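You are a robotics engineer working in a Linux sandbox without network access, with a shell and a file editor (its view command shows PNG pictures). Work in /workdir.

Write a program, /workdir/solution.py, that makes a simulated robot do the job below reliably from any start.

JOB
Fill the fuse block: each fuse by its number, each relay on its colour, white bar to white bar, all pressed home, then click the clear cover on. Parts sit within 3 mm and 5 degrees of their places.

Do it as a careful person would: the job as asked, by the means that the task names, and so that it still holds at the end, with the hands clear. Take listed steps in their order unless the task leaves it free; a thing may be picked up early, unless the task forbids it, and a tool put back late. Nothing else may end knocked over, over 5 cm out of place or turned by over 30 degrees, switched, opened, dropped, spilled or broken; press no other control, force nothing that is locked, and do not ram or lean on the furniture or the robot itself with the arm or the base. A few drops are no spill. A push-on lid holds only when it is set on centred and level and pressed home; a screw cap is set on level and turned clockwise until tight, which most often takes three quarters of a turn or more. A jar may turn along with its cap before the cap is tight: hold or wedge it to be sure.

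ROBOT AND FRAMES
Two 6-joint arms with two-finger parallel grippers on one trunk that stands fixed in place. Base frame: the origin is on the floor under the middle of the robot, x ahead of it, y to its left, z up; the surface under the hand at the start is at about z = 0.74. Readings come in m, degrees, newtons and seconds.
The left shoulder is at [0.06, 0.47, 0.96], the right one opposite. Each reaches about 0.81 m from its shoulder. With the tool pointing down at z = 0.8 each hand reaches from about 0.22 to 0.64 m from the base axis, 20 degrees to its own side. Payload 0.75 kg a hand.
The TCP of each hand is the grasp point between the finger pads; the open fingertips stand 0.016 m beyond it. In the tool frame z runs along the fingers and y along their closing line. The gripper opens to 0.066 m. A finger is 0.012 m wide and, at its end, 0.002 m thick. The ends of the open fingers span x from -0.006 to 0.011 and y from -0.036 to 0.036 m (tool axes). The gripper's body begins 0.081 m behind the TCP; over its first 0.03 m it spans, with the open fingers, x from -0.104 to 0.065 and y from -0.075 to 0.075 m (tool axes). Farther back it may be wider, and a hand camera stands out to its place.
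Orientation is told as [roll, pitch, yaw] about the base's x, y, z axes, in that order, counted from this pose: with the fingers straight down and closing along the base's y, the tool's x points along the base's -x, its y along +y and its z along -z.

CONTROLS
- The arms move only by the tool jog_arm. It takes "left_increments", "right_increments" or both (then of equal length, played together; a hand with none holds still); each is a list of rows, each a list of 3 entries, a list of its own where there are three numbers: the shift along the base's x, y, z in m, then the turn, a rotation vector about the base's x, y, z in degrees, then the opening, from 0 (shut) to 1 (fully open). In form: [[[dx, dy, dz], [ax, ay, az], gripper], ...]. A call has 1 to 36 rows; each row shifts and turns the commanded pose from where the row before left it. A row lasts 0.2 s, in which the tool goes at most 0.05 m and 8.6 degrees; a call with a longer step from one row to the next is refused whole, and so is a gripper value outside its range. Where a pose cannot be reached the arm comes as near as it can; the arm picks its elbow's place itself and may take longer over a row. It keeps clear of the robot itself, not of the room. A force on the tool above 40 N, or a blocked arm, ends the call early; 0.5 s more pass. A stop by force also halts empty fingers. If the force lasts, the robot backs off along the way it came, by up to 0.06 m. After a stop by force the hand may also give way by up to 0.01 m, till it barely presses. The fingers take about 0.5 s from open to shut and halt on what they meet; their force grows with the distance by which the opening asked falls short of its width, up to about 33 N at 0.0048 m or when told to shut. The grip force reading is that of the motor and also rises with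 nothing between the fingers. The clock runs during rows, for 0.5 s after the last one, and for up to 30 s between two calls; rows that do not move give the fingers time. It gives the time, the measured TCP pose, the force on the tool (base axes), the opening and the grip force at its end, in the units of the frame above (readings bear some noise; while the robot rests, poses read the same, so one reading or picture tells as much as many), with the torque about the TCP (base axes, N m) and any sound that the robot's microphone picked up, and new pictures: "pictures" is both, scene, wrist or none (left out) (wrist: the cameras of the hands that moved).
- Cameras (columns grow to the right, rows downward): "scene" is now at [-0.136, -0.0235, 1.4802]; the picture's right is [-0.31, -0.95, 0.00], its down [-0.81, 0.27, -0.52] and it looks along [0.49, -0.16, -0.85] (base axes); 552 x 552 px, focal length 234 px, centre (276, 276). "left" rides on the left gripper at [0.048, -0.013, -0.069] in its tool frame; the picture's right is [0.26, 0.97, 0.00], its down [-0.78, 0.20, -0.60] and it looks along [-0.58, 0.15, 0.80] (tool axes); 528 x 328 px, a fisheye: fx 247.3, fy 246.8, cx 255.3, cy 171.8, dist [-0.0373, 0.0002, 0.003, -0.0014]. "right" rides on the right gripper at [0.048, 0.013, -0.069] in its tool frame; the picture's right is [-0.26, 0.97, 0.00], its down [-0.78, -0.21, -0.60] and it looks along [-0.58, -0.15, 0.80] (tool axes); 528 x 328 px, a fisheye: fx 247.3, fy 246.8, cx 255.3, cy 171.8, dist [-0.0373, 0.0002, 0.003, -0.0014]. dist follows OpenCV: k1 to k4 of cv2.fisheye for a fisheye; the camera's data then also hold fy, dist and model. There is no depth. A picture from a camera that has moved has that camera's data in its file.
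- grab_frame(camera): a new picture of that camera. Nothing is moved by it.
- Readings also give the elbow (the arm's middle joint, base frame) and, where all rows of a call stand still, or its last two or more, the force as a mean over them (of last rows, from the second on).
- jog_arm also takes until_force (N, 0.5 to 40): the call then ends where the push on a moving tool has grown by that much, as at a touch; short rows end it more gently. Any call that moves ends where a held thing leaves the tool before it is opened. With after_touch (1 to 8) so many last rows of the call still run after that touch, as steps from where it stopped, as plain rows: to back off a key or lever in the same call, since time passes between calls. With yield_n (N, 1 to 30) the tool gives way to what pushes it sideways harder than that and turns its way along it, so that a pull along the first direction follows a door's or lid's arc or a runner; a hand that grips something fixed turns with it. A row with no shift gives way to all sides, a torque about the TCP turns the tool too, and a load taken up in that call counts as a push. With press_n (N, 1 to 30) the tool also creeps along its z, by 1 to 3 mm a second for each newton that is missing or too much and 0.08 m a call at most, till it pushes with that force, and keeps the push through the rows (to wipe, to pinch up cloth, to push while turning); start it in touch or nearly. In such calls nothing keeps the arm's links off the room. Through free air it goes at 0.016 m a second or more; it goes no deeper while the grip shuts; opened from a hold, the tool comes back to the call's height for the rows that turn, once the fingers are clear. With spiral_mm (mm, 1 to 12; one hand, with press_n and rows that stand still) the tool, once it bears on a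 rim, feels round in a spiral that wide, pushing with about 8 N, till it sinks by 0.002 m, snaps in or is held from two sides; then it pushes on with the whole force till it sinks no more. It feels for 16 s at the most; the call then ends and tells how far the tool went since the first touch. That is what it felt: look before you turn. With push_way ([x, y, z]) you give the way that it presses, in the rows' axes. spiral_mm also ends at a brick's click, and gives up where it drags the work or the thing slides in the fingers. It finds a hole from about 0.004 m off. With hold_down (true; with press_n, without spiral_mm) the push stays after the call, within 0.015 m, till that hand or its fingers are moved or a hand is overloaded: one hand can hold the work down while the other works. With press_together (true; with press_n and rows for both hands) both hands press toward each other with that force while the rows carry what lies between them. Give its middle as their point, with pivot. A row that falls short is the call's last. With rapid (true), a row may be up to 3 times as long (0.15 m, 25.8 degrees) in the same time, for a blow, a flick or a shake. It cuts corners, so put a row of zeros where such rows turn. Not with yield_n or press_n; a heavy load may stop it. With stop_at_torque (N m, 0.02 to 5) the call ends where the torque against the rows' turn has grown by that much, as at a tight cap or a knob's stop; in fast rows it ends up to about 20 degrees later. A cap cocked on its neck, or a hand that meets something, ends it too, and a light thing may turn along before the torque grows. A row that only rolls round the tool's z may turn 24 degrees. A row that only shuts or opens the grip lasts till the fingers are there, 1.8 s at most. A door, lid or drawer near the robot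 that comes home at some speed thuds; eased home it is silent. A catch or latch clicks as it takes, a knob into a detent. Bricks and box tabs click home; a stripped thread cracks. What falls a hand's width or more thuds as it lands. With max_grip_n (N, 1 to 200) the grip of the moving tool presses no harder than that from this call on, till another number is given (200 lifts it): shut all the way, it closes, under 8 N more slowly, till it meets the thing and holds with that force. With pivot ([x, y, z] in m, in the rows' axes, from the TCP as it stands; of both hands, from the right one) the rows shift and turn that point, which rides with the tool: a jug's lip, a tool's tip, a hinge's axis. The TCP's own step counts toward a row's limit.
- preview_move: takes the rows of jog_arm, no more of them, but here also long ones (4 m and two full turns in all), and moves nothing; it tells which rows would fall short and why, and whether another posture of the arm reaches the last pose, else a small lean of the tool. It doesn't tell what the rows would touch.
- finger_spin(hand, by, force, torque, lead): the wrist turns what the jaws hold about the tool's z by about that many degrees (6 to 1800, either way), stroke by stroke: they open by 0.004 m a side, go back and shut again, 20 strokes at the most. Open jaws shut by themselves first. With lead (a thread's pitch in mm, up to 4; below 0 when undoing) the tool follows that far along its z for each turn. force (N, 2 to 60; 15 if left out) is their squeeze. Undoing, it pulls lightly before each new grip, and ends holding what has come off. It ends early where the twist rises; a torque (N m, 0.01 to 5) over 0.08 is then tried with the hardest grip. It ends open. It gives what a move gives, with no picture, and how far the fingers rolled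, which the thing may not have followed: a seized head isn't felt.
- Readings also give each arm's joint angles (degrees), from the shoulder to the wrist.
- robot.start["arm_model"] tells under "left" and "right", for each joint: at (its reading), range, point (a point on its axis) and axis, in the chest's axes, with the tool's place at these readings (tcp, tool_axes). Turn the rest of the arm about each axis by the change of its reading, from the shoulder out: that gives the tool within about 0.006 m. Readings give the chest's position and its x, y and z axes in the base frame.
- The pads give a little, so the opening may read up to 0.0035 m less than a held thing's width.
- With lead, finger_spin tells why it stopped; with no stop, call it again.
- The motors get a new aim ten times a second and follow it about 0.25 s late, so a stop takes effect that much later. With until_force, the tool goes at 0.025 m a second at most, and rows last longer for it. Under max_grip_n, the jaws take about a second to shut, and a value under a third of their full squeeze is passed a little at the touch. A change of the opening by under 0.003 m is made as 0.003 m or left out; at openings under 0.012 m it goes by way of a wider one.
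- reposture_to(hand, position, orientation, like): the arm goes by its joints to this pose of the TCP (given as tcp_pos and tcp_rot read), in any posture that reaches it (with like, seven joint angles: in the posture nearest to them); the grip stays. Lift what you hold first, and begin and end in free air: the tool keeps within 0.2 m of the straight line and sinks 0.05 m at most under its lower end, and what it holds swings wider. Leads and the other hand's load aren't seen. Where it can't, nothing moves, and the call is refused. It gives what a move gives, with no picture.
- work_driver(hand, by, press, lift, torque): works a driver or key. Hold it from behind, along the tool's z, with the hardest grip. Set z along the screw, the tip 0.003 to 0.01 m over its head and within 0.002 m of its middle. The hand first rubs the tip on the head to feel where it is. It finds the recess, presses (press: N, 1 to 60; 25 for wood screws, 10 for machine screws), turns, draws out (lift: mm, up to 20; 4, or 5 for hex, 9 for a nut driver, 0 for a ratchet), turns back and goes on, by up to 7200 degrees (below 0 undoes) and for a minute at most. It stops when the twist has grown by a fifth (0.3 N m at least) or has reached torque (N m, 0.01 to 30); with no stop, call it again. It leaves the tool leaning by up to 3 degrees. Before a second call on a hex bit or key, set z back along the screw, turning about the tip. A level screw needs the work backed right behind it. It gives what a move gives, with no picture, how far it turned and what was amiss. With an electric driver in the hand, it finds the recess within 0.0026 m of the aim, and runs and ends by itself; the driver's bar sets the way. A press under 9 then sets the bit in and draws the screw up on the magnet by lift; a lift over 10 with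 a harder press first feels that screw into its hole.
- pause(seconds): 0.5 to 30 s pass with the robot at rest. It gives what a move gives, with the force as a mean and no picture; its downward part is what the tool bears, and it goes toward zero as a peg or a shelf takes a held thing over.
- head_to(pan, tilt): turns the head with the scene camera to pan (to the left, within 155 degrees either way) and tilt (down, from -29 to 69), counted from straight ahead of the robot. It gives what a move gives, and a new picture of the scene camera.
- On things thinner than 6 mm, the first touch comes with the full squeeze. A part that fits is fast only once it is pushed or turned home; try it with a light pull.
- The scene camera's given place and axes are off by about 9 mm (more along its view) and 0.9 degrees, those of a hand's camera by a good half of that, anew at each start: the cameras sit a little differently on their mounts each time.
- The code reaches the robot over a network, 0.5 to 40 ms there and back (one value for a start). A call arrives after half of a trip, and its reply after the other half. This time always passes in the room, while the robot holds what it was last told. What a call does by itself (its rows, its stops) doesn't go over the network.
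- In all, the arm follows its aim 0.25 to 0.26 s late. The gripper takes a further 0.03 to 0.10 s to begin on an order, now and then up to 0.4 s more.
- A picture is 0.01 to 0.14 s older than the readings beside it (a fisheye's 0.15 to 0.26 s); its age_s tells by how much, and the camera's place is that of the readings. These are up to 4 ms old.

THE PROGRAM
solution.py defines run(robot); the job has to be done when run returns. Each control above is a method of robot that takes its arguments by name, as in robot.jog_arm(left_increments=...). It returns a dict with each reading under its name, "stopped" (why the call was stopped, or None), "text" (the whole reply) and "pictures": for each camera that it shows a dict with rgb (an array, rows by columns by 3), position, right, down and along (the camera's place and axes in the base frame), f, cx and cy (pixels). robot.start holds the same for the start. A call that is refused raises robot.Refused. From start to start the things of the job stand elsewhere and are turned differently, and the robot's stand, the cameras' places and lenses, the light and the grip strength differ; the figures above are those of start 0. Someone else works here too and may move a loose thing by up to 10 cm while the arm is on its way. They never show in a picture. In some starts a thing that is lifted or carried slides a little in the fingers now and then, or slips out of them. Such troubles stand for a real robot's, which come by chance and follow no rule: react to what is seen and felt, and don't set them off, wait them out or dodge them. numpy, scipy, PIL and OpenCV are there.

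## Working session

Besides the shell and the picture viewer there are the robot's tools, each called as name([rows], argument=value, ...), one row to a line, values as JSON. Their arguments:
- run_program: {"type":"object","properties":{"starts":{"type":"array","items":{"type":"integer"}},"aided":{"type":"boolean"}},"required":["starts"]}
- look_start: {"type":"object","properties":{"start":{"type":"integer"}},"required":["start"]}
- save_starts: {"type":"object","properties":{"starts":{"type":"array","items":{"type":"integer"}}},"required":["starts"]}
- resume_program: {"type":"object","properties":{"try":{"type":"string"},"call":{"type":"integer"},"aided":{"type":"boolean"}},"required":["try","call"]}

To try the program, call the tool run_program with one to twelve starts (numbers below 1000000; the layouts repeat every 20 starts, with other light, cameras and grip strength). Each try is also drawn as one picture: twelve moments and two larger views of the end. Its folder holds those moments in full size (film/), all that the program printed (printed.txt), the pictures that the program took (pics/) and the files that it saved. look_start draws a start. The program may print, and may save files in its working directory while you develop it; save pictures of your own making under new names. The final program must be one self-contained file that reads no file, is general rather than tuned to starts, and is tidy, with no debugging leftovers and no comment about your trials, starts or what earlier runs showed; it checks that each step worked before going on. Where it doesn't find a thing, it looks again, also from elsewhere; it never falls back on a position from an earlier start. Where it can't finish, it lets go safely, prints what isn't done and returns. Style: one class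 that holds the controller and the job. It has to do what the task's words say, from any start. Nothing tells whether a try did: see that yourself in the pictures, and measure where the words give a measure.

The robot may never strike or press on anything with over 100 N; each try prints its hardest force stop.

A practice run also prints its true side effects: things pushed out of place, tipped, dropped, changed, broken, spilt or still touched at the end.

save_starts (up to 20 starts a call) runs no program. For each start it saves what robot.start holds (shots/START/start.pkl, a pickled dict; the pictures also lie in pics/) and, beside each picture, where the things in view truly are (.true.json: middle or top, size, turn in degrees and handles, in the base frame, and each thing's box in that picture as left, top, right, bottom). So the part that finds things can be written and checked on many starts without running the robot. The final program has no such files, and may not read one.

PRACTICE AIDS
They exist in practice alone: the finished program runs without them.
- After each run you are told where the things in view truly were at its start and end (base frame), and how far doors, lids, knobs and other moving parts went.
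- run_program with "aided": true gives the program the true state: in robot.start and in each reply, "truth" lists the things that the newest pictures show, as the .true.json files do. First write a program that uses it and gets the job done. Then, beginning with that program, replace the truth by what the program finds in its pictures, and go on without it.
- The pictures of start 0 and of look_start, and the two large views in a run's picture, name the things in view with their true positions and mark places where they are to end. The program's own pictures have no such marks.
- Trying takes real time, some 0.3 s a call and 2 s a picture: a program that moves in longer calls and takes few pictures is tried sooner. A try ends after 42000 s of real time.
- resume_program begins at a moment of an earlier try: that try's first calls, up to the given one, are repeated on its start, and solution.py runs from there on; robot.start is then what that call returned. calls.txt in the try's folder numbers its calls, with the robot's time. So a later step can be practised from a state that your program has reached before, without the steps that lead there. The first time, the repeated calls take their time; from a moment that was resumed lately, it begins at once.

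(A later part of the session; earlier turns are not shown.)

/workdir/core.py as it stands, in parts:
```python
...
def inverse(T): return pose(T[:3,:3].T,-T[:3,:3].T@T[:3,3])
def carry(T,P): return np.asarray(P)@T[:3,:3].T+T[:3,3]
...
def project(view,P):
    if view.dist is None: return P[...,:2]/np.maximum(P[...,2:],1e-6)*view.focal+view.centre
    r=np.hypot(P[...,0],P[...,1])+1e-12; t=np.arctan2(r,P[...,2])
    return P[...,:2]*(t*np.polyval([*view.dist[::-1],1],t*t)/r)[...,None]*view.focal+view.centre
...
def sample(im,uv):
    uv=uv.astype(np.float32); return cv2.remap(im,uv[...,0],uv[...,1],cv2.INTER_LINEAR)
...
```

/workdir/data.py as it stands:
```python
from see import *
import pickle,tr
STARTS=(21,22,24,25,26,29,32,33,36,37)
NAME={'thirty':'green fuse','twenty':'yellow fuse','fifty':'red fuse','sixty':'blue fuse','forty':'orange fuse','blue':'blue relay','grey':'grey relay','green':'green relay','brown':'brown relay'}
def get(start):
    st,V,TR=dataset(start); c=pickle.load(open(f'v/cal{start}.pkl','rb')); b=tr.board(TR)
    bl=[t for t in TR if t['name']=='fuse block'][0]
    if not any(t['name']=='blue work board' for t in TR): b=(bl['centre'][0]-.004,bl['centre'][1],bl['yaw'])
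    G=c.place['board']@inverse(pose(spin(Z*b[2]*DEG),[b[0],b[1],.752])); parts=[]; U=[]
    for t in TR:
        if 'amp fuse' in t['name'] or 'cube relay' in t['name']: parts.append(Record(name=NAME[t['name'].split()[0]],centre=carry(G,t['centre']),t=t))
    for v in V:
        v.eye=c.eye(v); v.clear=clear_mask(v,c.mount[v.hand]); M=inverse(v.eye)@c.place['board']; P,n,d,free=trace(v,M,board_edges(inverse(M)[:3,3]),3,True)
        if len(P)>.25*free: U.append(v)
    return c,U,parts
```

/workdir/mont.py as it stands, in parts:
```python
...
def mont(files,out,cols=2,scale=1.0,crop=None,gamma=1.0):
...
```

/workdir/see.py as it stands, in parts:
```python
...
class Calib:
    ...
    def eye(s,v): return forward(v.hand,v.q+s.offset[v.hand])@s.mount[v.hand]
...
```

```bash
cd /workdir && cat blk.py && cat t_cal.py && cat t_col.py && cat t_crop.py && cat tr.py && cat mont.py && cat solution.py
```

```text
from geo import *
import pickle
COL=dict(grey0=(105,103,100),green=(60,150,70),yellow=(225,190,50),red=(205,65,60),blue=(65,105,195),orange=(235,135,65),white=(235,235,220),lgrey=(190,185,178),brown=(165,100,62),slot=(25,23,22))
PAR=dict(fy=-19.,sdx=6.,sw=2.,sl=30.,sly=8.,slL=10.,slW=3.,ry=22.,fo=19.5,fi=14.5,bw=12.,by=-17.,bh=5.,p1=8.4,p2=8.5,p2y=0.,p3=-8.,pL=8.5,pW=3.,rp=45.,ftop=19.5,fbot=-14.5,fiy=14.5)
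def rects(p):
    R=[]
    for i,c in enumerate(['green','yellow','red','blue','yellow','orange']):
        x=-75+30*i
        for s in(-1,1):
            R.append((x+s*p['sdx'],p['fy'],p['sw'],p['sl'],c,'lrtb'))
            R.append((x,p['fy']+s*p['sly'],p['slW'],p['slL'],'slot','lrtb'))
    for i,c in enumerate(['blue','lgrey','green','brown']):
        x=p['rp']*(i-1.5); y=p['ry']
        for s in(-1,1):
            R.append((x+s*(p['fo']+p['fi'])/2,y+(p['fbot']+p['fiy'])/2,p['fo']-p['fi'],p['fiy']-p['fbot'],c,'lrb'))
            R.append((x+s*p['p2'],y+p['p2y'],p['pW'],p['pL'],'slot','lrtb'))
        R.append((x,y+(p['ftop']+p['fiy'])/2,2*p['fi'],p['ftop']-p['fiy'],c,'b'))
        R.append((x,y+p['by'],2*p['bw'],p['bh'],'white','lrtb'))
        R.append((x,y+p['p1'],p['pL'],p['pW'],'slot','lrtb'))
        R.append((x,y+p['p3'],p['pW'],p['pL'],'slot','lrtb'))
    return R
R_INIT=rects(PAR)
def edges(p):
    P=[];N=[];Cc=[];K=[]
    for (x,y,w,h,c,sides),r0 in zip(rects(p),R_INIT):
        dc=np.log(np.array(COL[c])+15.)-np.log(np.array(COL['grey0'])+15.)
        for sd in sides:
            n={'l':(-1,0),'r':(1,0),'t':(0,1),'b':(0,-1)}[sd]
            L0=r0[3] if n[0] else r0[2]; L=h if n[0] else w
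            m=max(1,int(L0/3.5))
            for t in (np.arange(m)+.5)/m-.5:
                P.append((x+n[0]*w/2+abs(n[1])*t*L,y+n[1]*h/2+abs(n[0])*t*L,0)); N.append((*n,0)); Cc.append(dc); K.append(c)
    return np.array(P)/1000,np.array(N,float),np.array(Cc),np.array(K)
def logim(rgb): return np.log(rgb.astype(np.float32)+15)
def search(cam,L,T,P,N,Cc,rad):
    Q=ap(T,P); uv=cam.proj(Q); tan=np.cross(N,[0,0,1.])
    t=cam.proj(ap(T,P+tan*1e-4))-uv; t/=np.linalg.norm(t,axis=1,keepdims=True)
    n=np.c_[-t[:,1],t[:,0]]; n*=np.sign(((cam.proj(ap(T,P+N*1e-4))-uv)*n).sum(1))[:,None]
    s=np.arange(-rad-1,rad+1.01,.5); prof=0
    for o in(-1,0,1):
        m=(uv[:,None]+n[:,None]*s[None,:,None]+t[:,None]*o).astype(np.float32)
        prof=prof+cv2.remap(L,m[...,0],m[...,1],cv2.INTER_LINEAR)/3
    g=prof[:,:-2]-prof[:,2:]; s=s[1:-1]
    u=Cc/np.linalg.norm(Cc,axis=1,keepdims=True)
    a=(g*u[:,None]).sum(2); b=np.linalg.norm(g-a[...,None]*u[:,None],axis=2); sc=a-0.7*b
    i=np.clip(sc.argmax(1),1,len(s)-2); r=np.arange(len(P))
    y0,y1,y2=a[r,i-1],a[r,i],a[r,i+1]; den=y0-2*y1+y2
    d=s[i]+0.5*np.clip(0.5*(y0-y2)/np.minimum(den,-1e-6),-1,1)
    H,W=L.shape[:2]
    ok=(sc[r,i]>0.12*np.linalg.norm(Cc,axis=1))&(uv[:,0]>3)&(uv[:,0]<W-4)&(uv[:,1]>3)&(uv[:,1]<H-4)&(Q[:,2]>0)
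    return uv+n*d[:,None],n,ok
def refine(cam,T,E,rads=(6,4,3,2,2),mask=None):
    L=logim(cam.rgb); P,N,Cc,K=E
    for rad in rads:
        m,n,ok=search(cam,L,T,P,N,Cc,rad)
        if mask is not None: ok&=mask[np.clip(m[:,1].astype(int),0,327),np.clip(m[:,0].astype(int),0,527)]==0
        for it in range(3):
            f=lambda v:((cam.proj(ap(T@ex(v),P[ok]))-m[ok])*n[ok]).sum(1)
            r=f(np.zeros(6)); J=np.array([(f(e*1e-6)-r)/1e-6 for e in np.eye(6)]).T
            w=1/(1+(r/(rad/4))**2)
            T=T@ex(-np.linalg.solve(J.T@(J*w[:,None])+1e-3*np.eye(6),J.T@(w*r)))
    return T,(m,n,ok&True,r)
def template(res=0.001):
    im=np.zeros((84*4,180*4,3),np.uint8); im[:]=COL['grey0']
    for x,y,w,h,c,_ in R_INIT: cv2.rectangle(im,(int((x-w/2+90)*4),int((42-y-h/2)*4)),(int((x+w/2+90)*4)-1,int((42-y+h/2)*4)-1),COL[c],-1)
    return cv2.resize(im,(180,84),interpolation=cv2.INTER_AREA)
def feat(rgb):
    L=cv2.GaussianBlur(logim(rgb),(0,0),1.2); L=L-cv2.GaussianBlur(L,(0,0),5); m=L.mean(2,keepdims=True)
    return np.clip((L-m)*2+m*0.5,-.5,.5)
TF=feat(template())
def acquire(cam,T0):
    best=None
    for dz in(-0.008,0,0.008):
      for a in(-4,-2,0,2,4):
        T=T0@T_(rz(a),[0,0,dz])
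        F=feat(rect(cam,T,-0.12,0.12,-0.072,0.072,0,0.001)); r=cv2.matchTemplate(F,TF,cv2.TM_CCORR)
        _,v,_,l=cv2.minMaxLoc(r)
        if best is None or v>best[0]: best=(v,T@T_(None,[(l[0]-30.5)/1000,(30.5-l[1])/1000,0]))
    return best[1]
if __name__=='__main__':
    from multiprocessing import Pool
    E=edges(PAR); obs=[]
    for run in ['005_start1','005_start5','005_start10']:
        st,log=pickle.load(open(f'runs/{run}/log.pkl','rb'))
        b=[t for t in st['truth'] if t['name']=='fuse block'][0]; B=T_(rz(b['yaw']),np.array(b['centre'])+[0,0,0.017])@T_(None,[0,0.007,0])
        for k,(h,p,rpy,r) in enumerate(log[:53]):
            if h!='right': continue
            cam=Cam(r['pictures']['right']); T=acquire(cam,inv(cam.T)@B); T,(m,n,ok,res)=refine(cam,T,E)
            good=(np.abs(res)<0.7).sum(); d=lg(inv(B)@cam.T@T)
            if run=='005_start1': print(k,np.round(rpy),good,ok.sum(),'%.2f'%np.median(np.abs(res)),np.round(d[:3]*1000,1),np.round(np.degrees(d[3:]),1))
            obs.append((run,k,cam,T,good,r,B))
    pickle.dump(obs,open('obs.pkl','wb'))
from see import *
from mont import mont
import sys,time,pickle
np.set_printoptions(suppress=True,linewidth=170,precision=1)
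for start in map(int,sys.argv[1:]):
    st,V,TR=dataset(start); t0=time.time()
    b=[t for t in TR if t['name']=='fuse block'][0]; import tr; bd=tr.board(TR); bd=dict(centre=bd,yaw=bd[2])
    c=Calib(pose(spin(Z*(bd['yaw']+1)*DEG),[bd['centre'][0]+.008,bd['centre'][1]-.008,.752]))
    U=[v for v in V if v.tag in('block','survey','cover')]
    cov=c.cov; c.refine(U,['board'],(24,20,14,10,6,4,3))
    B=pose(spin(Z*b['yaw']*DEG),np.array(b['centre'])+[0,0,.017])@shift([0,.007,0]); c.place['block']=B
    f=Base.__new__(Base); f.eye=c.eye; T,g=f.fit_block(V[1],B,True); B1=c.eye(V[1])@T; c.place['block']=pose(spin(Z*np.arctan2(B1[1,0],B1[0,0])),[*B1[:2,3],.786])
    c.cov=cov; c.refine(U,['board','block'],(4,3,2,2,2)); c.cov=cov;  c.refine(V,['board','block'],(3,2,2))
    print(start,'%.1fs'%(time.time()-t0),*[(c.offset[h]/DEG,untwist(inverse(mount(h))@c.mount[h])[:3]/MM) for h in SIDE])
    print('   board',(c.place['board'][:3,3]-[*bd['centre'][:2],.752])/MM,'block',untwist(inverse(B)@c.place['block'])*[1e3,1e3,1e3,57,57,57],[round(float(np.median(np.abs(np.concatenate([t[4] for t in c.stat if t[1]==n and t[0].hand==h])))),2) for h in SIDE for n in('board',)])
    del c.stat; pickle.dump(c,open(f'v/cal{start}.pkl','wb'))
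ims=[]
for v in [V[i] for i in(1,9,15,20)]:
    M=inverse(c.eye(v))@c.place['board']; P,n,d,_=trace(v,M,board_edges(inverse(M)[:3,3]),4,True); uv=project(v,carry(M,P))
    ims.append(draw(v,[(project(v,carry(M,board_edges(inverse(M)[:3,3])[0])),(0,255,0)),(uv+n*d[:,None],(0,0,255))],1.5))
mont(ims,'v/m.png',2)
from data import *
W=900; im=np.full((W,W+500,3),255,np.uint8); rng=np.random.default_rng(0)
CL={'green fuse':(0,200,0),'yellow fuse':(0,220,255),'red fuse':(0,0,255),'blue fuse':(255,100,0),'orange fuse':(0,140,255),'blue relay':(160,0,0),'grey relay':(0,0,0),'green relay':(0,90,0),'brown relay':(140,0,140),'wood':(150,200,220),'board':(230,210,160)}
pts={k:[] for k in CL}
for start in STARTS:
    c,V,parts=get(start); B=c.place['board']
    for v in V:
        if v.tag in('block','cover'): continue
        img=cv2.GaussianBlur(v.rgb.astype(np.float32),(0,0),.8)
        def add(k,P):
            uv=project(v,carry(inverse(v.eye),P)); ok=sample(v.clear,uv[None])[0]>0
            pts[k]+=list(sample(img,uv[None])[0][ok])
        for p in parts:
            if np.linalg.norm(p.centre-v.eye[:3,3])<.25:
                add(p.name,p.centre+[0,0,.006*(p.t['tilt']<5)]+rng.uniform(-1,1,(6,3))*(.005 if 'relay' in p.name else .002))
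        for k,lo,hi in(('wood',[-.5,-.08,-.012],[-.35,.1,-.012]),('board',[-.34,-.095,0],[-.12,-.075,0]),('board',[-.34,-.01,0],[-.12,.01,0])):
            P=carry(B,rng.uniform(lo,hi,(12,3))); P=P[[min(np.linalg.norm(p.centre-q) for p in parts)>.04 for q in P]]
            if len(P): add(k,P)
for k in list(CL)[::-1]:
    L=np.log(np.array(pts[k])+4); a=L[:,0]-L[:,1]; b=L[:,1]-L[:,2]
    for x,y,l in zip(a,b,L.mean(1)):
        cv2.circle(im,(int((x+1.3)*250),int(W-(y+1.2)*260)),1+(k not in('wood','board')),CL[k],-1)
        if k in('wood','brown relay','grey relay','board','orange fuse'): cv2.circle(im,(int(W+120+x*280),int(W-(l-2)*250)),1+(k not in('wood','board')),CL[k],-1)
    print(k,len(a),np.round(np.percentile(a,[10,50,90]),2),np.round(np.percentile(b,[10,50,90]),2),np.round(np.median(pts[k],0)))
cv2.line(im,(325,0),(325,W),(0,0,0)); cv2.line(im,(0,W-312),(W,W-312),(0,0,0)); cv2.imwrite('v/m.png',im)
from data import *
from mont import mont
ims=[]
for start in(24,26,29,32,36):
    c,V,parts=get(start)
    for p in parts:
        if not p.t['tilt'] and p.name!='grey relay': continue
        n=0
        for v in sorted(V,key=lambda v:np.linalg.norm(p.centre-v.eye[:3,3])):
            uv=project(v,carry(inverse(v.eye),p.centre[None]))[0]
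            if n<3 and 40<uv[0]<488 and 40<uv[1]<288 and v.clear[int(uv[1]),int(uv[0])]:
                u,w=uv.astype(int); ims.append(v.rgb[w-40:w+40,u-40:u+40,::-1].copy()); n+=1
mont(ims[:72],'v/m.png',12,1.65)
import json,glob,numpy as np
def load(s):
    seen={};
    for c in ['scene','right','left']:
        d=json.load(open(f'shots/{s}/pics/000_{c}.true.json'))
        for t in d['things']:
            seen[(t['name'],tuple(t.get('centre',[])))]=t
    return list(seen.values())
if __name__=='__main__':
  for s in range(20):
    T=load(s)
    b=[t for t in T if t['name']=='fuse block'][0]
    print('==',s,'block',b['centre'][:2],b['yaw'], 'n',sum('amp fuse' in t['name'] for t in T),sum('cube relay' in t['name'] for t in T))
    for t in T:
        if 'amp fuse' in t['name'] or 'cube relay' in t['name'] or 'cover' in t['name']:
            c=np.array(t['centre'])-np.array(b['centre'])
            if t['tilt']==0 and abs((t['yaw']-b['yaw']+45)%90-45)<2 and 'cover' not in t['name']: 
                continue
            print('    %s rel(%.3f %.3f) abs %s yaw %d tilt %d %s'%(t['name'].split()[0]+' '+t['name'].split()[-1],c[0],c[1],t['centre'],t['yaw'],t['tilt'],t['foot_top_z']))
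def board(TR):
    """rough board pose (x,y,yaw) from truth"""
    bd=[t for t in TR if t['name']=='blue work board']
    if bd: return (*bd[0]['centre'][:2],bd[0]['yaw'])
    b=[t for t in TR if t['name']=='fuse block'][0]
    f=[t for t in TR if 'amp fuse' in t['name'] and t['tilt']==0 and abs(t['yaw']+90)<3]
    return (np.mean([t['centre'][0] for t in f])+.05,b['centre'][1],f[0]['yaw'])
import cv2,numpy as np,sys,os
def mont(files,out,cols=2,scale=1.0,crop=None,gamma=1.0):
    ims=[]
    for f in files:
        im=cv2.imread(f) if isinstance(f,str) else f
        if crop: im=im[crop[1]:crop[3],crop[0]:crop[2]]
        if gamma!=1: im=(255*(im/255.)**gamma).astype(np.uint8)
        im=cv2.resize(im,None,fx=scale,fy=scale,interpolation=cv2.INTER_CUBIC)
        if isinstance(f,str): cv2.putText(im,os.path.basename(f)[:-4],(3,14),0,0.5,(255,255,255),1)
        ims.append(im)
    H=max(i.shape[0] for i in ims);W=max(i.shape[1] for i in ims)
    ims=[cv2.copyMakeBorder(i,0,H-i.shape[0],0,W-i.shape[1],0) for i in ims]
    while len(ims)%cols: ims.append(np.zeros_like(ims[0]))
    cv2.imwrite(out,np.vstack([np.hstack(ims[i:i+cols]) for i in range(0,len(ims),cols)]))
if __name__=='__main__':
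    d=sys.argv[1]; mont([f'{d}/pics/{n}.png' for n in sys.argv[4:]],'v/m.png',int(sys.argv[2]),float(sys.argv[3]))
import sys,pickle; sys.path.insert(0,'/workdir')
from core import *
from dev import *
def run(robot):
    s=Base(Spy(robot,True)); V=[]
    s.home('left',pose(attitude(0,0,0),[.3,.25,.95])); s.home('right',pose(attitude(0,0,0),[.33,-.3,.95]))
    def tool(z,y,tip): x=np.cross(y,z); R=np.c_[x,y,z]; return pose(R,tip-R@[.0036,0,.0157])
    for name,wl,wr,zl,zr,xl in(('fuse',.028,.021,.007,.009,.002),('relay',.027,.042,.010,.011,.002)):
        d=unit(np.array([.12,1,0])); up=unit(Z-d); side=unit(Z+d); w=np.cross(up,side); O=np.array([.33,0,.9])
        L=tool(-side,w,O+up*zl-side*xl)
        if L[:3,0]@up<0: L=tool(-side,-w,O+up*zl-side*xl)
        s.grip['left']=wl/.066; s.travel('left',L@shift([0,0,-.05])); s.glide('left',L); print(name,joints('left',L)/DEG,s.settle('left',L,.001))
        for sg in(1,-1):
            R=tool(-up,sg*side,O+up*zr); s.grip['right']=wr/.066
            s.travel('right',R@shift([0,0,-.08])); print(joints('right',R)/DEG)
            d=(R[:3,2]*.005).tolist(); r=s.robot.preview_move(right_increments=[[d,[0,0,0],s.grip['right']]]*22); print(r['text'][:500])
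            s.glide('right',R@shift([0,0,-.04]),still=2); V.append(s.look('right'))
            s.glide('right',R,.005,still=2); print('reached',untwist(inverse(R)@s.tool('right'))[:3]*1000,s.reply['text'].split('\n')[-1][:300],s.force('right')); V.append(s.look('right')); V.append(s.look('left'))
            s.glide('right',R@shift([0,0,-.1]))
    pickle.dump(V,open('views.pkl','wb'))
```

```bash
cd /workdir && python3 tr.py | cut -c1-150 | head -120
```

```text
== 0 block [0.336, -0.255] -89.0 n 6 4
    grey relay rel(0.115 0.155) abs [0.451, -0.1, 0.754] yaw -27 tilt 90 [0.74, 0.768]
    green relay rel(0.076 0.391) abs [0.412, 0.136, 0.754] yaw -30 tilt 90 [0.74, 0.768]
    thirty fuse rel(-0.078 0.378) abs [0.258, 0.123, 0.744] yaw -95 tilt 88 [0.739, 0.749]
    sixty fuse rel(-0.086 0.448) abs [0.25, 0.193, 0.744] yaw 113 tilt 88 [0.739, 0.749]
    clear cover rel(0.006 -0.248) abs [0.342, -0.503, 0.784] yaw -99 tilt 0 [0.752, 0.816]
== 1 block [0.285, -0.193] -89.0 n 6 4
    green relay rel(0.063 0.370) abs [0.348, 0.177, 0.759] yaw 120 tilt 90 [0.74, 0.778]
    thirty fuse rel(-0.076 0.368) abs [0.209, 0.175, 0.744] yaw 93 tilt 88 [0.739, 0.749]
    sixty fuse rel(0.063 0.458) abs [0.348, 0.265, 0.744] yaw 17 tilt 88 [0.739, 0.749]
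    clear cover rel(0.000 -0.237) abs [0.285, -0.43, 0.784] yaw -89 tilt 0 [0.752, 0.816]
== 2 block [0.288, -0.208] -90.0 n 6 4
    green relay rel(0.079 0.319) abs [0.367, 0.111, 0.766] yaw -138 tilt 90 [0.752, 0.78]
    thirty fuse rel(0.096 0.401) abs [0.384, 0.193, 0.744] yaw -176 tilt 88 [0.739, 0.749]
    twenty fuse rel(-0.034 0.149) abs [0.254, -0.059, 0.771] yaw 41 tilt 0 [0.754, 0.788]
    clear cover rel(-0.002 -0.237) abs [0.286, -0.445, 0.784] yaw -90 tilt 0 [0.752, 0.816]
== 3 block [0.388, -0.202] -89.0 n 6 4
    green relay rel(0.035 0.415) abs [0.423, 0.213, 0.754] yaw 95 tilt 90 [0.74, 0.768]
    thirty fuse rel(-0.036 0.320) abs [0.352, 0.118, 0.77] yaw -3 tilt 2 [0.753, 0.788]
    sixty fuse rel(0.089 0.411) abs [0.477, 0.209, 0.744] yaw -61 tilt 88 [0.739, 0.749]
    clear cover rel(0.001 -0.237) abs [0.389, -0.439, 0.784] yaw -89 tilt 0 [0.752, 0.816]
== 4 block [0.349, -0.161] -89.0 n 6 4
    blue relay rel(0.108 0.328) abs [0.457, 0.167, 0.761] yaw 44 tilt 119 [0.74, 0.783]
    grey relay rel(0.124 0.117) abs [0.473, -0.044, 0.754] yaw -2 tilt 90 [0.74, 0.768]
    green relay rel(0.027 0.372) abs [0.376, 0.211, 0.754] yaw 132 tilt 90 [0.74, 0.768]
    brown relay rel(0.079 0.173) abs [0.428, 0.012, 0.766] yaw 3 tilt 90 [0.752, 0.78]
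    sixty fuse rel(-0.077 0.386) abs [0.272, 0.225, 0.744] yaw 98 tilt 88 [0.739, 0.749]
    clear cover rel(-0.001 -0.252) abs [0.348, -0.413, 0.784] yaw 84 tilt 0 [0.752, 0.816]
== 5 block [0.349, -0.31] -90.0 n 6 4
    blue relay rel(0.062 0.353) abs [0.411, 0.043, 0.763] yaw 90 tilt 110 [0.74, 0.787]
    grey relay rel(0.112 0.144) abs [0.461, -0.166, 0.754] yaw 115 tilt 90 [0.74, 0.768]
    green relay rel(0.088 0.395) abs [0.437, 0.085, 0.754] yaw -53 tilt 90 [0.74, 0.768]
    sixty fuse rel(-0.032 0.388) abs [0.317, 0.078, 0.744] yaw 137 tilt 88 [0.739, 0.749]
    clear cover rel(-0.003 -0.237) abs [0.346, -0.547, 0.784] yaw -90 tilt 0 [0.752, 0.816]
== 6 block [0.284, -0.209] -91.0 n 6 4
    green relay rel(0.063 0.383) abs [0.347, 0.174, 0.758] yaw 113 tilt 180 [0.74, 0.777]
    thirty fuse rel(-0.058 0.353) abs [0.226, 0.144, 0.752] yaw 90 tilt 87 [0.739, 0.765]
    sixty fuse rel(-0.037 0.450) abs [0.247, 0.241, 0.744] yaw -46 tilt 88 [0.739, 0.749]
    forty fuse rel(-0.010 0.282) abs [0.274, 0.073, 0.756] yaw 87 tilt 88 [0.751, 0.761]
    clear cover rel(0.019 -0.240) abs [0.303, -0.449, 0.784] yaw 174 tilt 0 [0.752, 0.816]
== 7 block [0.346, -0.125] -91.0 n 6 4
    grey relay rel(0.138 0.101) abs [0.484, -0.024, 0.754] yaw 8 tilt 90 [0.74, 0.768]
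    green relay rel(0.117 0.312) abs [0.463, 0.187, 0.759] yaw 11 tilt 59 [0.734, 0.784]
    sixty fuse rel(-0.009 0.327) abs [0.337, 0.202, 0.756] yaw -71 tilt 88 [0.751, 0.761]
    clear cover rel(-0.007 -0.236) abs [0.339, -0.361, 0.784] yaw -91 tilt 0 [0.752, 0.816]
== 8 block [0.287, -0.245] -91.0 n 6 4
    grey relay rel(0.141 0.161) abs [0.428, -0.084, 0.754] yaw -38 tilt 90 [0.74, 0.768]
    green relay rel(0.062 0.402) abs [0.349, 0.157, 0.754] yaw 73 tilt 90 [0.74, 0.768]
    thirty fuse rel(-0.020 0.346) abs [0.267, 0.101, 0.756] yaw 89 tilt 88 [0.751, 0.761]
    clear cover rel(-0.009 -0.237) abs [0.278, -0.482, 0.784] yaw -91 tilt 0 [0.752, 0.816]
== 9 block [0.296, -0.159] -91.0 n 6 4
    blue relay rel(0.082 0.294) abs [0.378, 0.135, 0.766] yaw -25 tilt 90 [0.752, 0.78]
    grey relay rel(0.089 0.143) abs [0.385, -0.016, 0.766] yaw -10 tilt 90 [0.752, 0.78]
    green relay rel(0.064 0.362) abs [0.36, 0.203, 0.754] yaw -158 tilt 90 [0.74, 0.768]
    brown relay rel(0.085 0.204) abs [0.381, 0.045, 0.766] yaw -112 tilt 90 [0.752, 0.78]
    thirty fuse rel(0.029 0.439) abs [0.325, 0.28, 0.744] yaw 8 tilt 88 [0.739, 0.749]
    clear cover rel(-0.006 -0.237) abs [0.29, -0.396, 0.784] yaw -91 tilt 0 [0.752, 0.816]
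== 10 block [0.352, -0.14] -90.0 n 6 4
    blue relay rel(0.090 0.308) abs [0.442, 0.168, 0.766] yaw 25 tilt 90 [0.752, 0.78]
    green relay rel(0.034 0.388) abs [0.386, 0.248, 0.754] yaw 22 tilt 90 [0.74, 0.768]
    brown relay rel(0.083 0.190) abs [0.435, 0.05, 0.766] yaw 15 tilt 90 [0.752, 0.78]
    sixty fuse rel(-0.084 0.409) abs [0.268, 0.269, 0.744] yaw -79 tilt 88 [0.739, 0.749]
    clear cover rel(-0.004 -0.237) abs [0.348, -0.377, 0.784] yaw -90 tilt 0 [0.752, 0.816]
== 11 block [0.34, -0.121] -89.0 n 6 4
    grey relay rel(0.138 0.101) abs [0.478, -0.02, 0.754] yaw -118 tilt 90 [0.74, 0.768]
    green relay rel(0.086 0.374) abs [0.426, 0.253, 0.758] yaw 80 tilt 180 [0.74, 0.777]
    sixty fuse rel(-0.033 0.347) abs [0.307, 0.226, 0.756] yaw 57 tilt 88 [0.751, 0.761]
    clear cover rel(0.000 -0.237) abs [0.34, -0.358, 0.784] yaw -89 tilt 0 [0.752, 0.816]
== 12 block [0.408, -0.259] 97.0 n 6 4
    blue relay rel(0.020 0.297) abs [0.428, 0.038, 0.772] yaw -89 tilt 0 [0.754, 0.791]
    grey relay rel(0.130 0.125) abs [0.538, -0.134, 0.754] yaw -121 tilt 90 [0.74, 0.768]
    green relay rel(0.068 0.378) abs [0.476, 0.119, 0.766] yaw 56 tilt 90 [0.752, 0.78]
    brown relay rel(0.066 0.246) abs [0.474, -0.013, 0.766] yaw -28 tilt 90 [0.752, 0.78]
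    thirty fuse rel(-0.074 0.318) abs [0.334, 0.059, 0.771] yaw -89 tilt 0 [0.753, 0.788]
    twenty fuse rel(-0.073 0.256) abs [0.335, -0.003, 0.771] yaw -89 tilt 0 [0.753, 0.788]
    fifty fuse rel(-0.073 0.225) abs [0.335, -0.034, 0.771] yaw -89 tilt 0 [0.753, 0.788]
    sixty fuse rel(-0.057 0.392) abs [0.351, 0.133, 0.751] yaw 88 tilt 79 [0.737, 0.765]
    twenty fuse rel(-0.072 0.194) abs [0.336, -0.065, 0.771] yaw -89 tilt 0 [0.753, 0.788]
    forty fuse rel(-0.074 0.287) abs [0.334, 0.028, 0.771] yaw -89 tilt 0 [0.753, 0.788]
    clear cover rel(-0.016 -0.243) abs [0.392, -0.502, 0.784] yaw 92 tilt 0 [0.752, 0.816]
== 13 block [0.43, -0.132] -78.0 n 6 4
    blue relay rel(0.012 0.282) abs [0.442, 0.15, 0.772] yaw -90 tilt 0 [0.754, 0.791]
    grey relay rel(0.094 0.200) abs [0.524, 0.068, 0.754] yaw -63 tilt 90 [0.74, 0.768]
    green relay rel(0.083 0.370) abs [0.513, 0.238, 0.761] yaw -22 tilt 119 [0.74, 0.783]
    brown relay rel(0.012 0.232) abs [0.442, 0.1, 0.772] yaw 180 tilt 0 [0.754, 0.791]
    thirty fuse rel(-0.081 0.305) abs [0.349, 0.173, 0.771] yaw -90 tilt 0 [0.753, 0.788]
    twenty fuse rel(-0.041 0.233) abs [0.389, 0.101, 0.756] yaw 76 tilt 88 [0.751, 0.761]
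    fifty fuse rel(-0.037 0.163) abs [0.393, 0.031, 0.756] yaw 64 tilt 88 [0.751, 0.761]
    sixty fuse rel(-0.081 0.336) abs [0.349, 0.204, 0.771] yaw -90 tilt 0 [0.753, 0.788]
    twenty fuse rel(-0.082 0.181) abs [0.348, 0.049, 0.771] yaw -90 tilt 0 [0.753, 0.788]
    forty fuse rel(-0.082 0.274) abs [0.348, 0.142, 0.771] yaw -90 tilt 0 [0.753, 0.788]
    clear cover rel(-0.024 -0.264) abs [0.406, -0.396, 0.784] yaw -81 tilt 0 [0.752, 0.816]
== 14 block [0.352, -0.14] -90.0 n 6 4
    grey relay rel(0.097 0.152) abs [0.449, 0.012, 0.766] yaw -12 tilt 90 [0.752, 0.78]
    green relay rel(0.052 0.370) abs [0.404, 0.23, 0.759] yaw 121 tilt 90 [0.74, 0.777]
    thirty fuse rel(-0.057 0.344) abs [0.295, 0.204, 0.756] yaw 3 tilt 88 [0.751, 0.761]
    sixty fuse rel(-0.094 0.419) abs [0.258, 0.279, 0.744] yaw 13 tilt 88 [0.739, 0.749]
    clear cover rel(-0.004 -0.237) abs [0.348, -0.377, 0.784] yaw -90 tilt 0 [0.752, 0.816]
== 15 block [0.338, -0.159] -89.0 n 6 4
    green relay rel(0.092 0.404) abs [0.43, 0.245, 0.754] yaw 127 tilt 90 [0.74, 0.768]
    thirty fuse rel(-0.077 0.393) abs [0.261, 0.234, 0.744] yaw 175 tilt 88 [0.739, 0.749]
    twenty fuse rel(-0.032 0.125) abs [0.306, -0.034, 0.756] yaw -1 tilt 88 [0.751, 0.761]
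    clear cover rel(0.023 -0.234) abs [0.361, -0.393, 0.784] yaw -116 tilt 0 [0.752, 0.816]
== 16 block [0.351, -0.143] -90.0 n 6 4
    green relay rel(0.113 0.324) abs [0.464, 0.181, 0.758] yaw 2 tilt 57 [0.734, 0.781]
    thirty fuse rel(-0.023 0.348) abs [0.328, 0.205, 0.755] yaw 93 tilt 102 [0.74, 0.77]
    sixty fuse rel(-0.061 0.350) abs [0.29, 0.207, 0.753] yaw 92 tilt 83 [0.738, 0.767]
    forty fuse rel(-0.012 0.277) abs [0.339, 0.134, 0.756] yaw 3 tilt 88 [0.751, 0.761]
    clear cover rel(-0.003 -0.237) abs [0.348, -0.38, 0.784] yaw -90 tilt 0 [0.752, 0.816]
== 17 block [0.391, -0.153] -94.0 n 6 4
    blue relay rel(0.037 0.301) abs [0.428, 0.148, 0.772] yaw -89 tilt 0 [0.754, 0.791]
    grey relay rel(0.039 0.201) abs [0.43, 0.048, 0.772] yaw -89 tilt 0 [0.754, 0.791]
    green relay rel(0.036 0.351) abs [0.427, 0.198, 0.772] yaw 1 tilt 0 [0.754, 0.791]
    brown relay rel(0.038 0.251) abs [0.429, 0.098, 0.772] yaw -179 tilt 0 [0.754, 0.791]
    thirty fuse rel(-0.039 0.393) abs [0.352, 0.24, 0.753] yaw 89 tilt 93 [0.74, 0.766]
    twenty fuse rel(-0.012 0.251) abs [0.379, 0.098, 0.756] yaw 118 tilt 88 [0.751, 0.761]
    fifty fuse rel(-0.009 0.196) abs [0.382, 0.043, 0.756] yaw -175 tilt 88 [0.751, 0.761]
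    sixty fuse rel(-0.058 0.353) abs [0.333, 0.2, 0.771] yaw -89 tilt 0 [0.753, 0.788]
    twenty fuse rel(-0.055 0.198) abs [0.336, 0.045, 0.771] yaw -89 tilt 0 [0.753, 0.788]
    forty fuse rel(-0.057 0.291) abs [0.334, 0.138, 0.771] yaw -89 tilt 0 [0.753, 0.788]
```

View /workdir/start0/pics/000_scene.png

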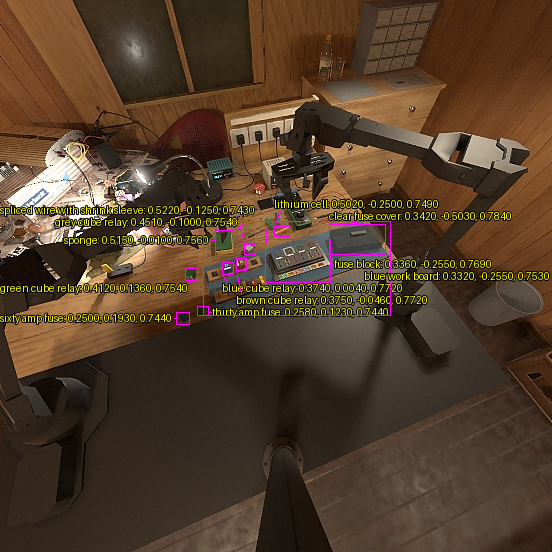

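```bash
cd /workdir && cat > t_show.py <<'E'
from data import *
from mont import mont
import sys
c,V,parts=get(int(sys.argv[1]))
for i,v in enumerate(V): print(i,v.hand,v.tag,np.round(v.eye[:3,3],3),np.round(v.eye[:3,2],2))
S=[v for v in V if v.tag=='survey']
mont([v.rgb[...,::-1].copy() for v in S[:9]],'v/m.png',3,1.0)
E
python3 t_show.py 24
```

```text
0 right block [ 0.281 -0.117  0.993] [ 0.36 -0.09 -0.93]
1 right block [ 0.27  -0.093  0.937] [ 0.58 -0.1  -0.81]
2 right block [ 0.315 -0.183  0.958] [ 0.16  0.07 -0.98]
3 right block [ 0.352 -0.092  0.972] [ 0.02 -0.28 -0.96]
4 right block [ 0.394 -0.227  0.957] [-0.25  0.42 -0.87]
5 right cover [ 0.309 -0.376  0.989] [ 0.3  -0.1  -0.95]
6 right cover [ 0.302 -0.467  0.978] [ 0.3   0.39 -0.87]
7 right cover [ 0.352 -0.325  0.982] [ 0.03 -0.43 -0.9 ]
8 right survey [0.271 0.046 0.961] [ 0.34 -0.11 -0.93]
9 right survey [ 0.32  -0.053  0.925] [ 0.32  0.52 -0.79]
10 right survey [ 0.242 -0.055  0.927] [ 0.31  0.52 -0.79]
11 right survey [0.269 0.044 0.938] [ 0.31  0.54 -0.78]
12 right survey [ 0.508 -0.073  0.936] [-0.33  0.36 -0.87]
13 left survey [0.259 0.252 0.987] [ 0.24  0.15 -0.96]
14 left survey [0.261 0.131 0.985] [ 0.25  0.16 -0.96]
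15 left survey [0.265 0.011 0.982] [ 0.25  0.16 -0.95]
16 left survey [0.335 0.01  0.97 ] [ 0.4   0.17 -0.9 ]
17 left survey [0.331 0.131 0.962] [ 0.4   0.17 -0.9 ]
18 left survey [0.33  0.249 0.966] [ 0.39  0.16 -0.91]
19 left survey [0.304 0.236 0.97 ] [ 0.25 -0.34 -0.91]
20 left survey [0.297 0.124 0.947] [ 0.3  -0.47 -0.83]
21 left survey [0.447 0.283 0.96 ] [-0.35 -0.32 -0.88]
22 left survey [0.389 0.127 0.981] [-0.06  0.33 -0.94]
23 left blue cube relay [0.368 0.119 0.911] [ 0.47  0.36 -0.81]
24 left blue cube relay [0.392 0.268 0.906] [ 0.29 -0.48 -0.83]
25 left blue cube relay [0.554 0.224 0.908] [-0.59 -0.23 -0.78]
26 left blue cube relay [0.507 0.082 0.905] [-0.27  0.57 -0.78]
27 left green cube relay [0.291 0.16  0.899] [ 0.46  0.36 -0.81]
28 left green cube relay [0.311 0.31  0.903] [ 0.3  -0.48 -0.82]
29 left green cube relay [0.472 0.27  0.901] [-0.58 -0.23 -0.78]
30 left green cube relay [0.425 0.124 0.899] [-0.27  0.57 -0.78]
31 left brown cube relay [ 0.345 -0.04   0.91 ] [ 0.48  0.36 -0.8 ]
32 left brown cube relay [0.369 0.114 0.904] [ 0.29 -0.47 -0.83]
33 left sixty amp fuse [0.184 0.171 0.943] [ 0.48  0.36 -0.8 ]
34 left sixty amp fuse [0.208 0.323 0.947] [ 0.31 -0.48 -0.82]
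35 left sixty amp fuse [0.369 0.282 0.894] [-0.58 -0.22 -0.78]
36 left sixty amp fuse [0.322 0.138 0.894] [-0.26  0.57 -0.78]
```

View /workdir/v/m.png

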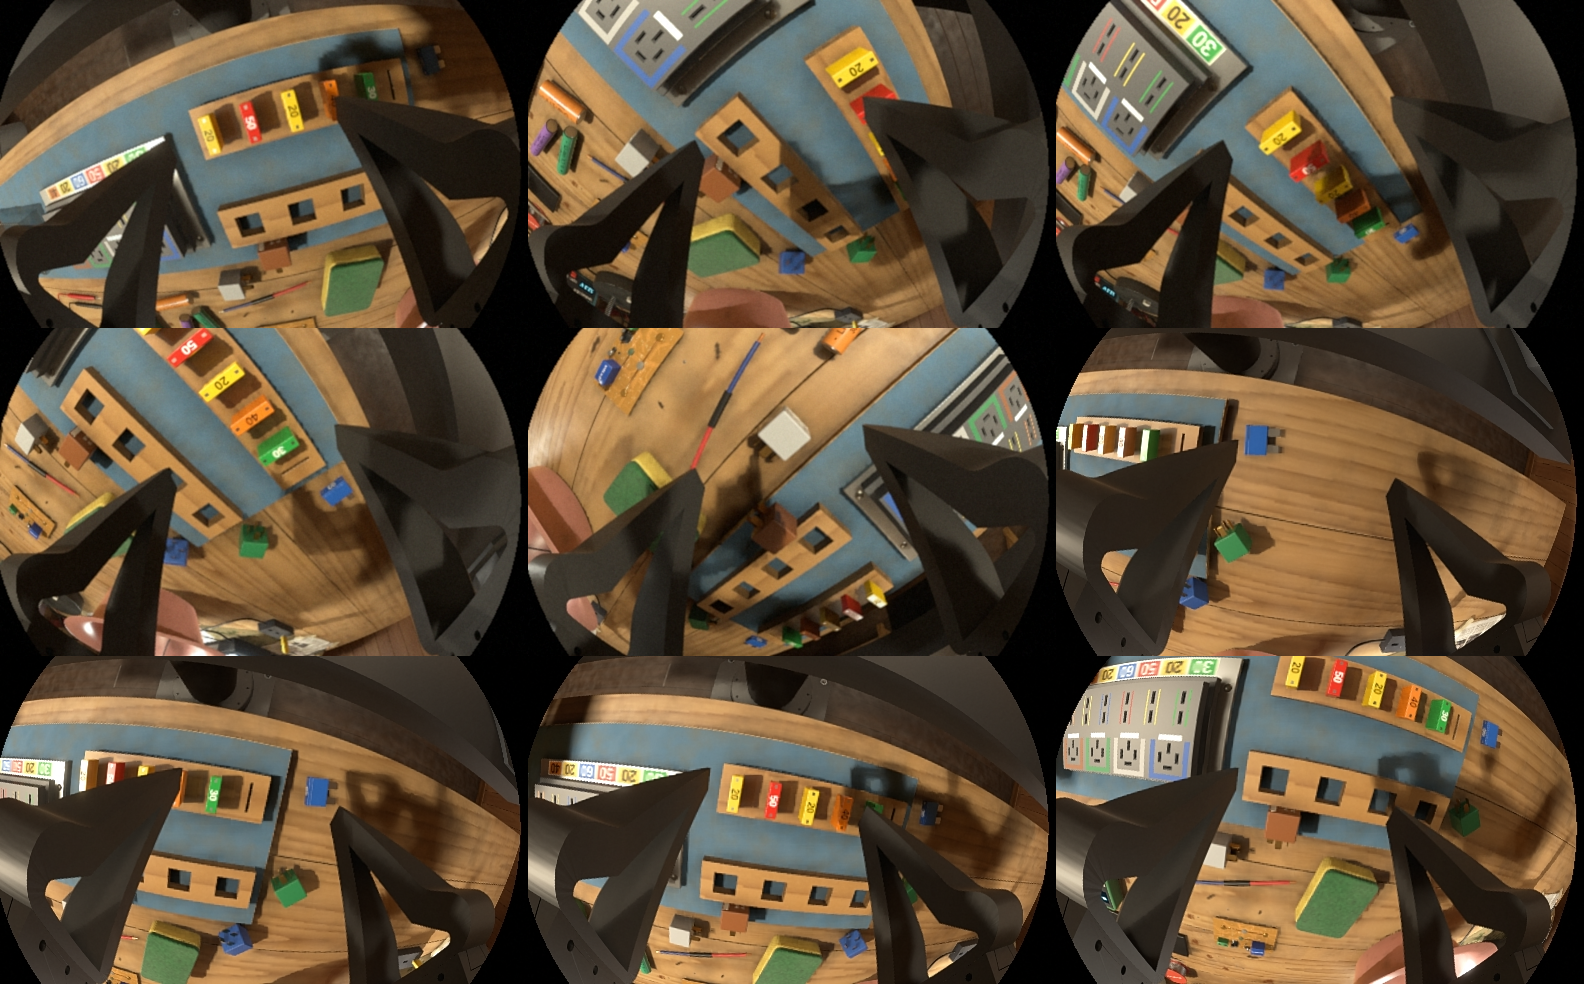

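```bash
cd /workdir && cat > t_col2.py <<'E'
from data import *
rng=np.random.default_rng(0); np.set_printoptions(suppress=True,linewidth=170,precision=2)
ALL={}
for start in STARTS:
    c,V,parts=get(start); B=c.place['board']
    for h in SIDE:
        pts={}
        for v in V:
            if v.hand!=h or v.tag in('cover',): continue
            img=cv2.GaussianBlur(v.rgb.astype(np.float32),(0,0),.8)
            def add(k,P):
                uv=project(v,carry(inverse(v.eye),P)); ok=sample(v.clear,uv[None])[0]>0
                pts.setdefault(k,[]).extend(sample(img,uv[None])[0][ok])
            for p in parts:
                if np.linalg.norm(p.centre-v.eye[:3,3])<.25:
                    add(p.name,p.centre+[0,0,.006*(p.t['tilt']<5)]+rng.uniform(-1,1,(10,3))*(.005 if 'relay' in p.name else .002))
            for k,lo,hi in(('wood',[-.5,-.08,-.012],[-.35,.1,-.012]),('board',[-.34,-.095,0],[-.12,-.075,0]),('board',[-.34,-.01,0],[-.12,.01,0]),('rack',[-.33,.026,.0135],[-.135,.031,.0135]),('rack',[-.325,-.069,.0135],[-.145,-.066,.0135])):
                P=carry(B,rng.uniform(lo,hi,(20,3))); P=P[[min(np.linalg.norm(p.centre-q) for p in parts)>.025 for q in P]]
                if len(P): add(k,P)
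        def ab(k):
            if len(pts.get(k,[]))<5: return np.zeros(3)
            L=np.log(np.array(pts[k])+4); return np.median(np.c_[L[:,0]-L[:,1],L[:,1]-L[:,2],L.mean(1)],0)
        print(start,h[0],*[k[:5]+str(ab(k)) for k in('board','wood','rack','brown relay','grey relay')])
        for k in pts: ALL.setdefault(k,[]).extend(pts[k])
pickle.dump(ALL,open('v/cols.pkl','wb'))
for k,P in ALL.items():
    P=np.array(P); L=np.log(P+4); f=np.c_[L[:,0]-L[:,1],L[:,1]-L[:,2],L.mean(1)]; o=np.argsort(P.max(1)); n=len(o)
    print('%-12s'%k,*[np.median(P[o[int(a*n):int(b*n)]],0).astype(int) for a,b in((0,.05),(.05,.15),(.15,.3),(.3,.6),(.6,.85),(.85,.95),(.95,1))])
E
python3 t_col2.py
```

```text
21 r board[-0.06  0.03  4.52] wood[0.42 0.61 4.29] rack[0.41 0.62 4.49] brown[0.55 0.55 4.51] grey [0.13 0.17 5.23]
21 l board[-0.11 -0.02  4.51] wood[0.34 0.52 4.47] rack[0.31 0.46 4.68] brown[0.37 0.27 4.61] grey [0.09 0.14 5.23]
22 r board[-0.13 -0.03  4.59] wood[0.36 0.55 4.47] rack[0.36 0.57 4.58] brown[0.5  0.53 4.54] grey [0.07 0.12 5.35]
22 l board[-0.14 -0.03  4.51] wood[0.32 0.52 4.5 ] rack[0.31 0.48 4.69] brown[0.36 0.35 4.7 ] grey [0.06 0.13 5.24]
24 r board[-0.14  0.01  4.56] wood[0.32 0.57 4.47] rack[0.32 0.59 4.77] brown[0.51 0.61 4.53] grey [0.04 0.14 5.29]
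24 l board[-0.14 -0.01  4.81] wood[0.32 0.52 4.73] rack[0.3  0.48 5.01] brown[0.45 0.45 4.75] grey [0.21 0.31 4.13]
25 r board[-0.11 -0.02  4.58] wood[0.36 0.56 4.44] rack[0.37 0.58 4.67] brown[0.51 0.51 4.5 ] grey [0.1  0.13 5.04]
25 l board[-0.13 -0.02  4.75] wood[0.32 0.5  4.72] rack[0.28 0.4  4.99] brown[0.17 0.18 5.22] grey [0. 0. 0.]
26 r board[-0.11 -0.02  4.66] wood[0.35 0.55 4.32] rack[0.35 0.55 4.4 ] brown[0.48 0.47 4.61] grey [0.06 0.09 5.34]
26 l board[-0.15 -0.06  4.68] wood[0.3  0.47 4.63] rack[0.29 0.42 4.84] brown[0.39 0.22 4.67] grey [0.03 0.08 5.35]
29 r board[-0.11 -0.01  4.67] wood[0.35 0.55 4.58] rack[0.35 0.55 4.89] brown[0.56 0.54 4.12] grey [0.08 0.11 5.35]
29 l board[-0.12 -0.    4.68] wood[0.34 0.54 4.64] rack[0.32 0.49 4.92] brown[0.52 0.58 4.57] grey [0.08 0.14 5.24]
32 r board[-0.13 -0.01  4.73] wood[0.34 0.55 4.56] rack[0.34 0.57 4.79] brown[0.54 0.6  3.96] grey [0.07 0.13 5.29]
32 l board[-0.13 -0.01  4.67] wood[0.32 0.52 4.62] rack[0.26 0.41 4.92] brown[0.45 0.42 4.59] grey [0. 0. 0.]
33 r board[-0.1  -0.01  4.31] wood[0.33 0.52 4.79] rack[0.38 0.57 4.19] brown[0. 0. 0.] grey [0. 0. 0.]
33 l board[-0.1   0.    4.53] wood[0.36 0.55 4.45] rack[0.34 0.52 4.66] brown[0.42 0.38 4.52] grey [0.08 0.14 5.15]
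36 r board[-0.13  0.02  3.98] wood[0.33 0.57 4.6 ] rack[0.36 0.63 4.2 ] brown[0.54 0.66 3.6 ] grey [0.04 0.16 5.29]
36 l board[-0.11 -0.01  4.85] wood[0.35 0.53 4.72] rack[0.33 0.5  4.98] brown[0.4  0.26 4.81] grey [0.08 0.11 5.41]
37 r board[0.03 0.1  3.79] wood[0. 0. 0.] rack[0.51 0.7  3.9 ] brown[0. 0. 0.] grey [0. 0. 0.]
37 l board[-0.12 -0.01  4.87] wood[0.33 0.53 4.76] rack[0.31 0.46 5.04] brown[0.45 0.43 4.72] grey [0.07 0.12 5.37]
yellow fuse  [47 26  3] [74 40  4] [112  66   4] [186 145  28] [223 179  42] [250 215  67] [254 237  72]
wood         [45 24  8] [69 44 22] [100  70  38] [137  98  57] [160 114  67] [178 127  75] [196 142  85]
board        [21 18 11] [40 40 36] [77 86 88] [ 91 104 106] [105 121 124] [122 136 139] [188 142  82]
rack         [56 32 12] [91 60 29] [142 103  59] [176 127  75] [205 149  89] [230 179 126] [250 205 151]
grey relay   [76 59 44] [102  81  65] [144 131 106] [205 187 164] [229 215 190] [249 238 213] [254 252 235]
red fuse     [45  8  3] [76 16  4] [102  26   8] [189  48  30] [242 170 149] [253 181 157] [254  71  50]
orange fuse  [41 13  3] [72 25  4] [127  59  14] [191  99  31] [233 126  42] [254 149  52] [254 149  52]
brown relay  [47 25 18] [68 36 18] [104  59  30] [150  92  54] [174 113  72] [215 172 134] [251 244 225]
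blue relay   [27 28 38] [33 38 52] [47 55 74] [ 63  84 124] [108 125 165] [196 197 196] [244 244 238]
green fuse   [23 31 11] [32 58 18] [35 83 32] [ 45 112  42] [ 52 137  53] [146 188 124] [205 234 178]
green relay  [24 40 16] [37 57 27] [44 74 39] [ 53 106  61] [ 72 133  78] [ 84 148  91] [158 188 136]
blue fuse    [19 28 48] [37 54 82] [37 60 98] [ 40  76 130] [ 50  96 158] [ 61 107 174] [180 182 197]
```

```bash
cd /workdir
cat > parts.py <<'E'
from see import *
from scipy import ndimage
PAINT={'green fuse':(46,118,44),'yellow fuse':(205,162,34),'red fuse':(205,52,34),'blue fuse':(42,80,138),'orange fuse':(205,107,32),
       'blue relay':(60,82,124),'grey relay':(212,196,172),'green relay':(56,112,64),'brown relay':(156,95,56)}
GROUND=[((150,106,61),8),((100,113,115),4),((92,88,80),2),((60,52,42),1)]
def colour_cell(rgb):
    top=rgb.max(-1)+12
    return ((np.log(top/12)*5).astype(int)*128+((rgb[...,0]-rgb[...,1])/top*63+64).astype(int))*128+((rgb[...,1]-rgb[...,2])/top*63+64).astype(int)
def colour_table():
    shade,gloss=np.meshgrid(np.arange(-1.7,.55,.02),np.arange(0,1,.02)); weight=(np.exp(-(shade/.4)**2)+.25*np.exp(-(shade/1.3)**2))*(np.exp(-gloss/.22)+.02)
    def density(rgb):
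        lit=(np.array(rgb)+4.)*np.exp(shade[...,None]*[.88,1,1.1])-4; white=gloss[...,None]*np.exp(np.minimum(shade,0))[...,None]*[200,196,186]
        seen=np.clip((np.maximum(lit,0)**2.2+white**2.2)**(1/2.2),0,255)
        d=np.bincount(colour_cell(seen).ravel(),weight.ravel()/weight.sum(),16*128*128).reshape(16,128,128).astype(np.float32)
        return np.array([cv2.GaussianBlur(layer,(0,0),1.2+9*np.exp(-(k+.5)/5)) for k,layer in enumerate(d)]).ravel()
    paint={k:density(c) for k,c in PAINT.items()}; ground=sum(w*density(c) for c,w in GROUND)/15+4e-6+.03*sum(paint.values())
    return {k:d/(d+ground) for k,d in paint.items()}
TABLE=colour_table()
def likeness(v,name):
    if not hasattr(v,'maps'): v.maps={}; v.cell=colour_cell(cv2.GaussianBlur(v.rgb.astype(np.float32),(0,0),.7))
    if name not in v.maps: v.maps[name]=(TABLE[name][v.cell]*255).astype(np.uint8)
    return v.maps[name]
E
cat > t_post.py <<'E'
from data import *
from parts import *
from mont import mont
import sys
ims=[]
for start,idx in((24,(9,16)),(26,(12,17)),(36,(11,20))):
    c,V,parts=get(start)
    for i in idx:
        v=V[i]; out=np.zeros(v.rgb.shape,np.float32)
        for k,col in PAINT.items(): out+=likeness(v,k)[...,None]/255*{'brown relay':np.array([255,0,255]),'grey relay':np.array([255,255,255])}.get(k,np.array(col)*255/max(col))*(.6 if k in('blue relay','blue fuse','green relay','green fuse') else 1)
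        ims+=[v.rgb[:,40:480,::-1].copy(),np.clip(out*(.3+.7*v.clear[...,None]),0,255).astype(np.uint8)[:,40:480,::-1].copy()]
mont(ims,'v/m.png',4,.9)
E
time python3 t_post.py
```

```text
real	0m0.950s
user	0m0.990s
sys	0m0.160s
```

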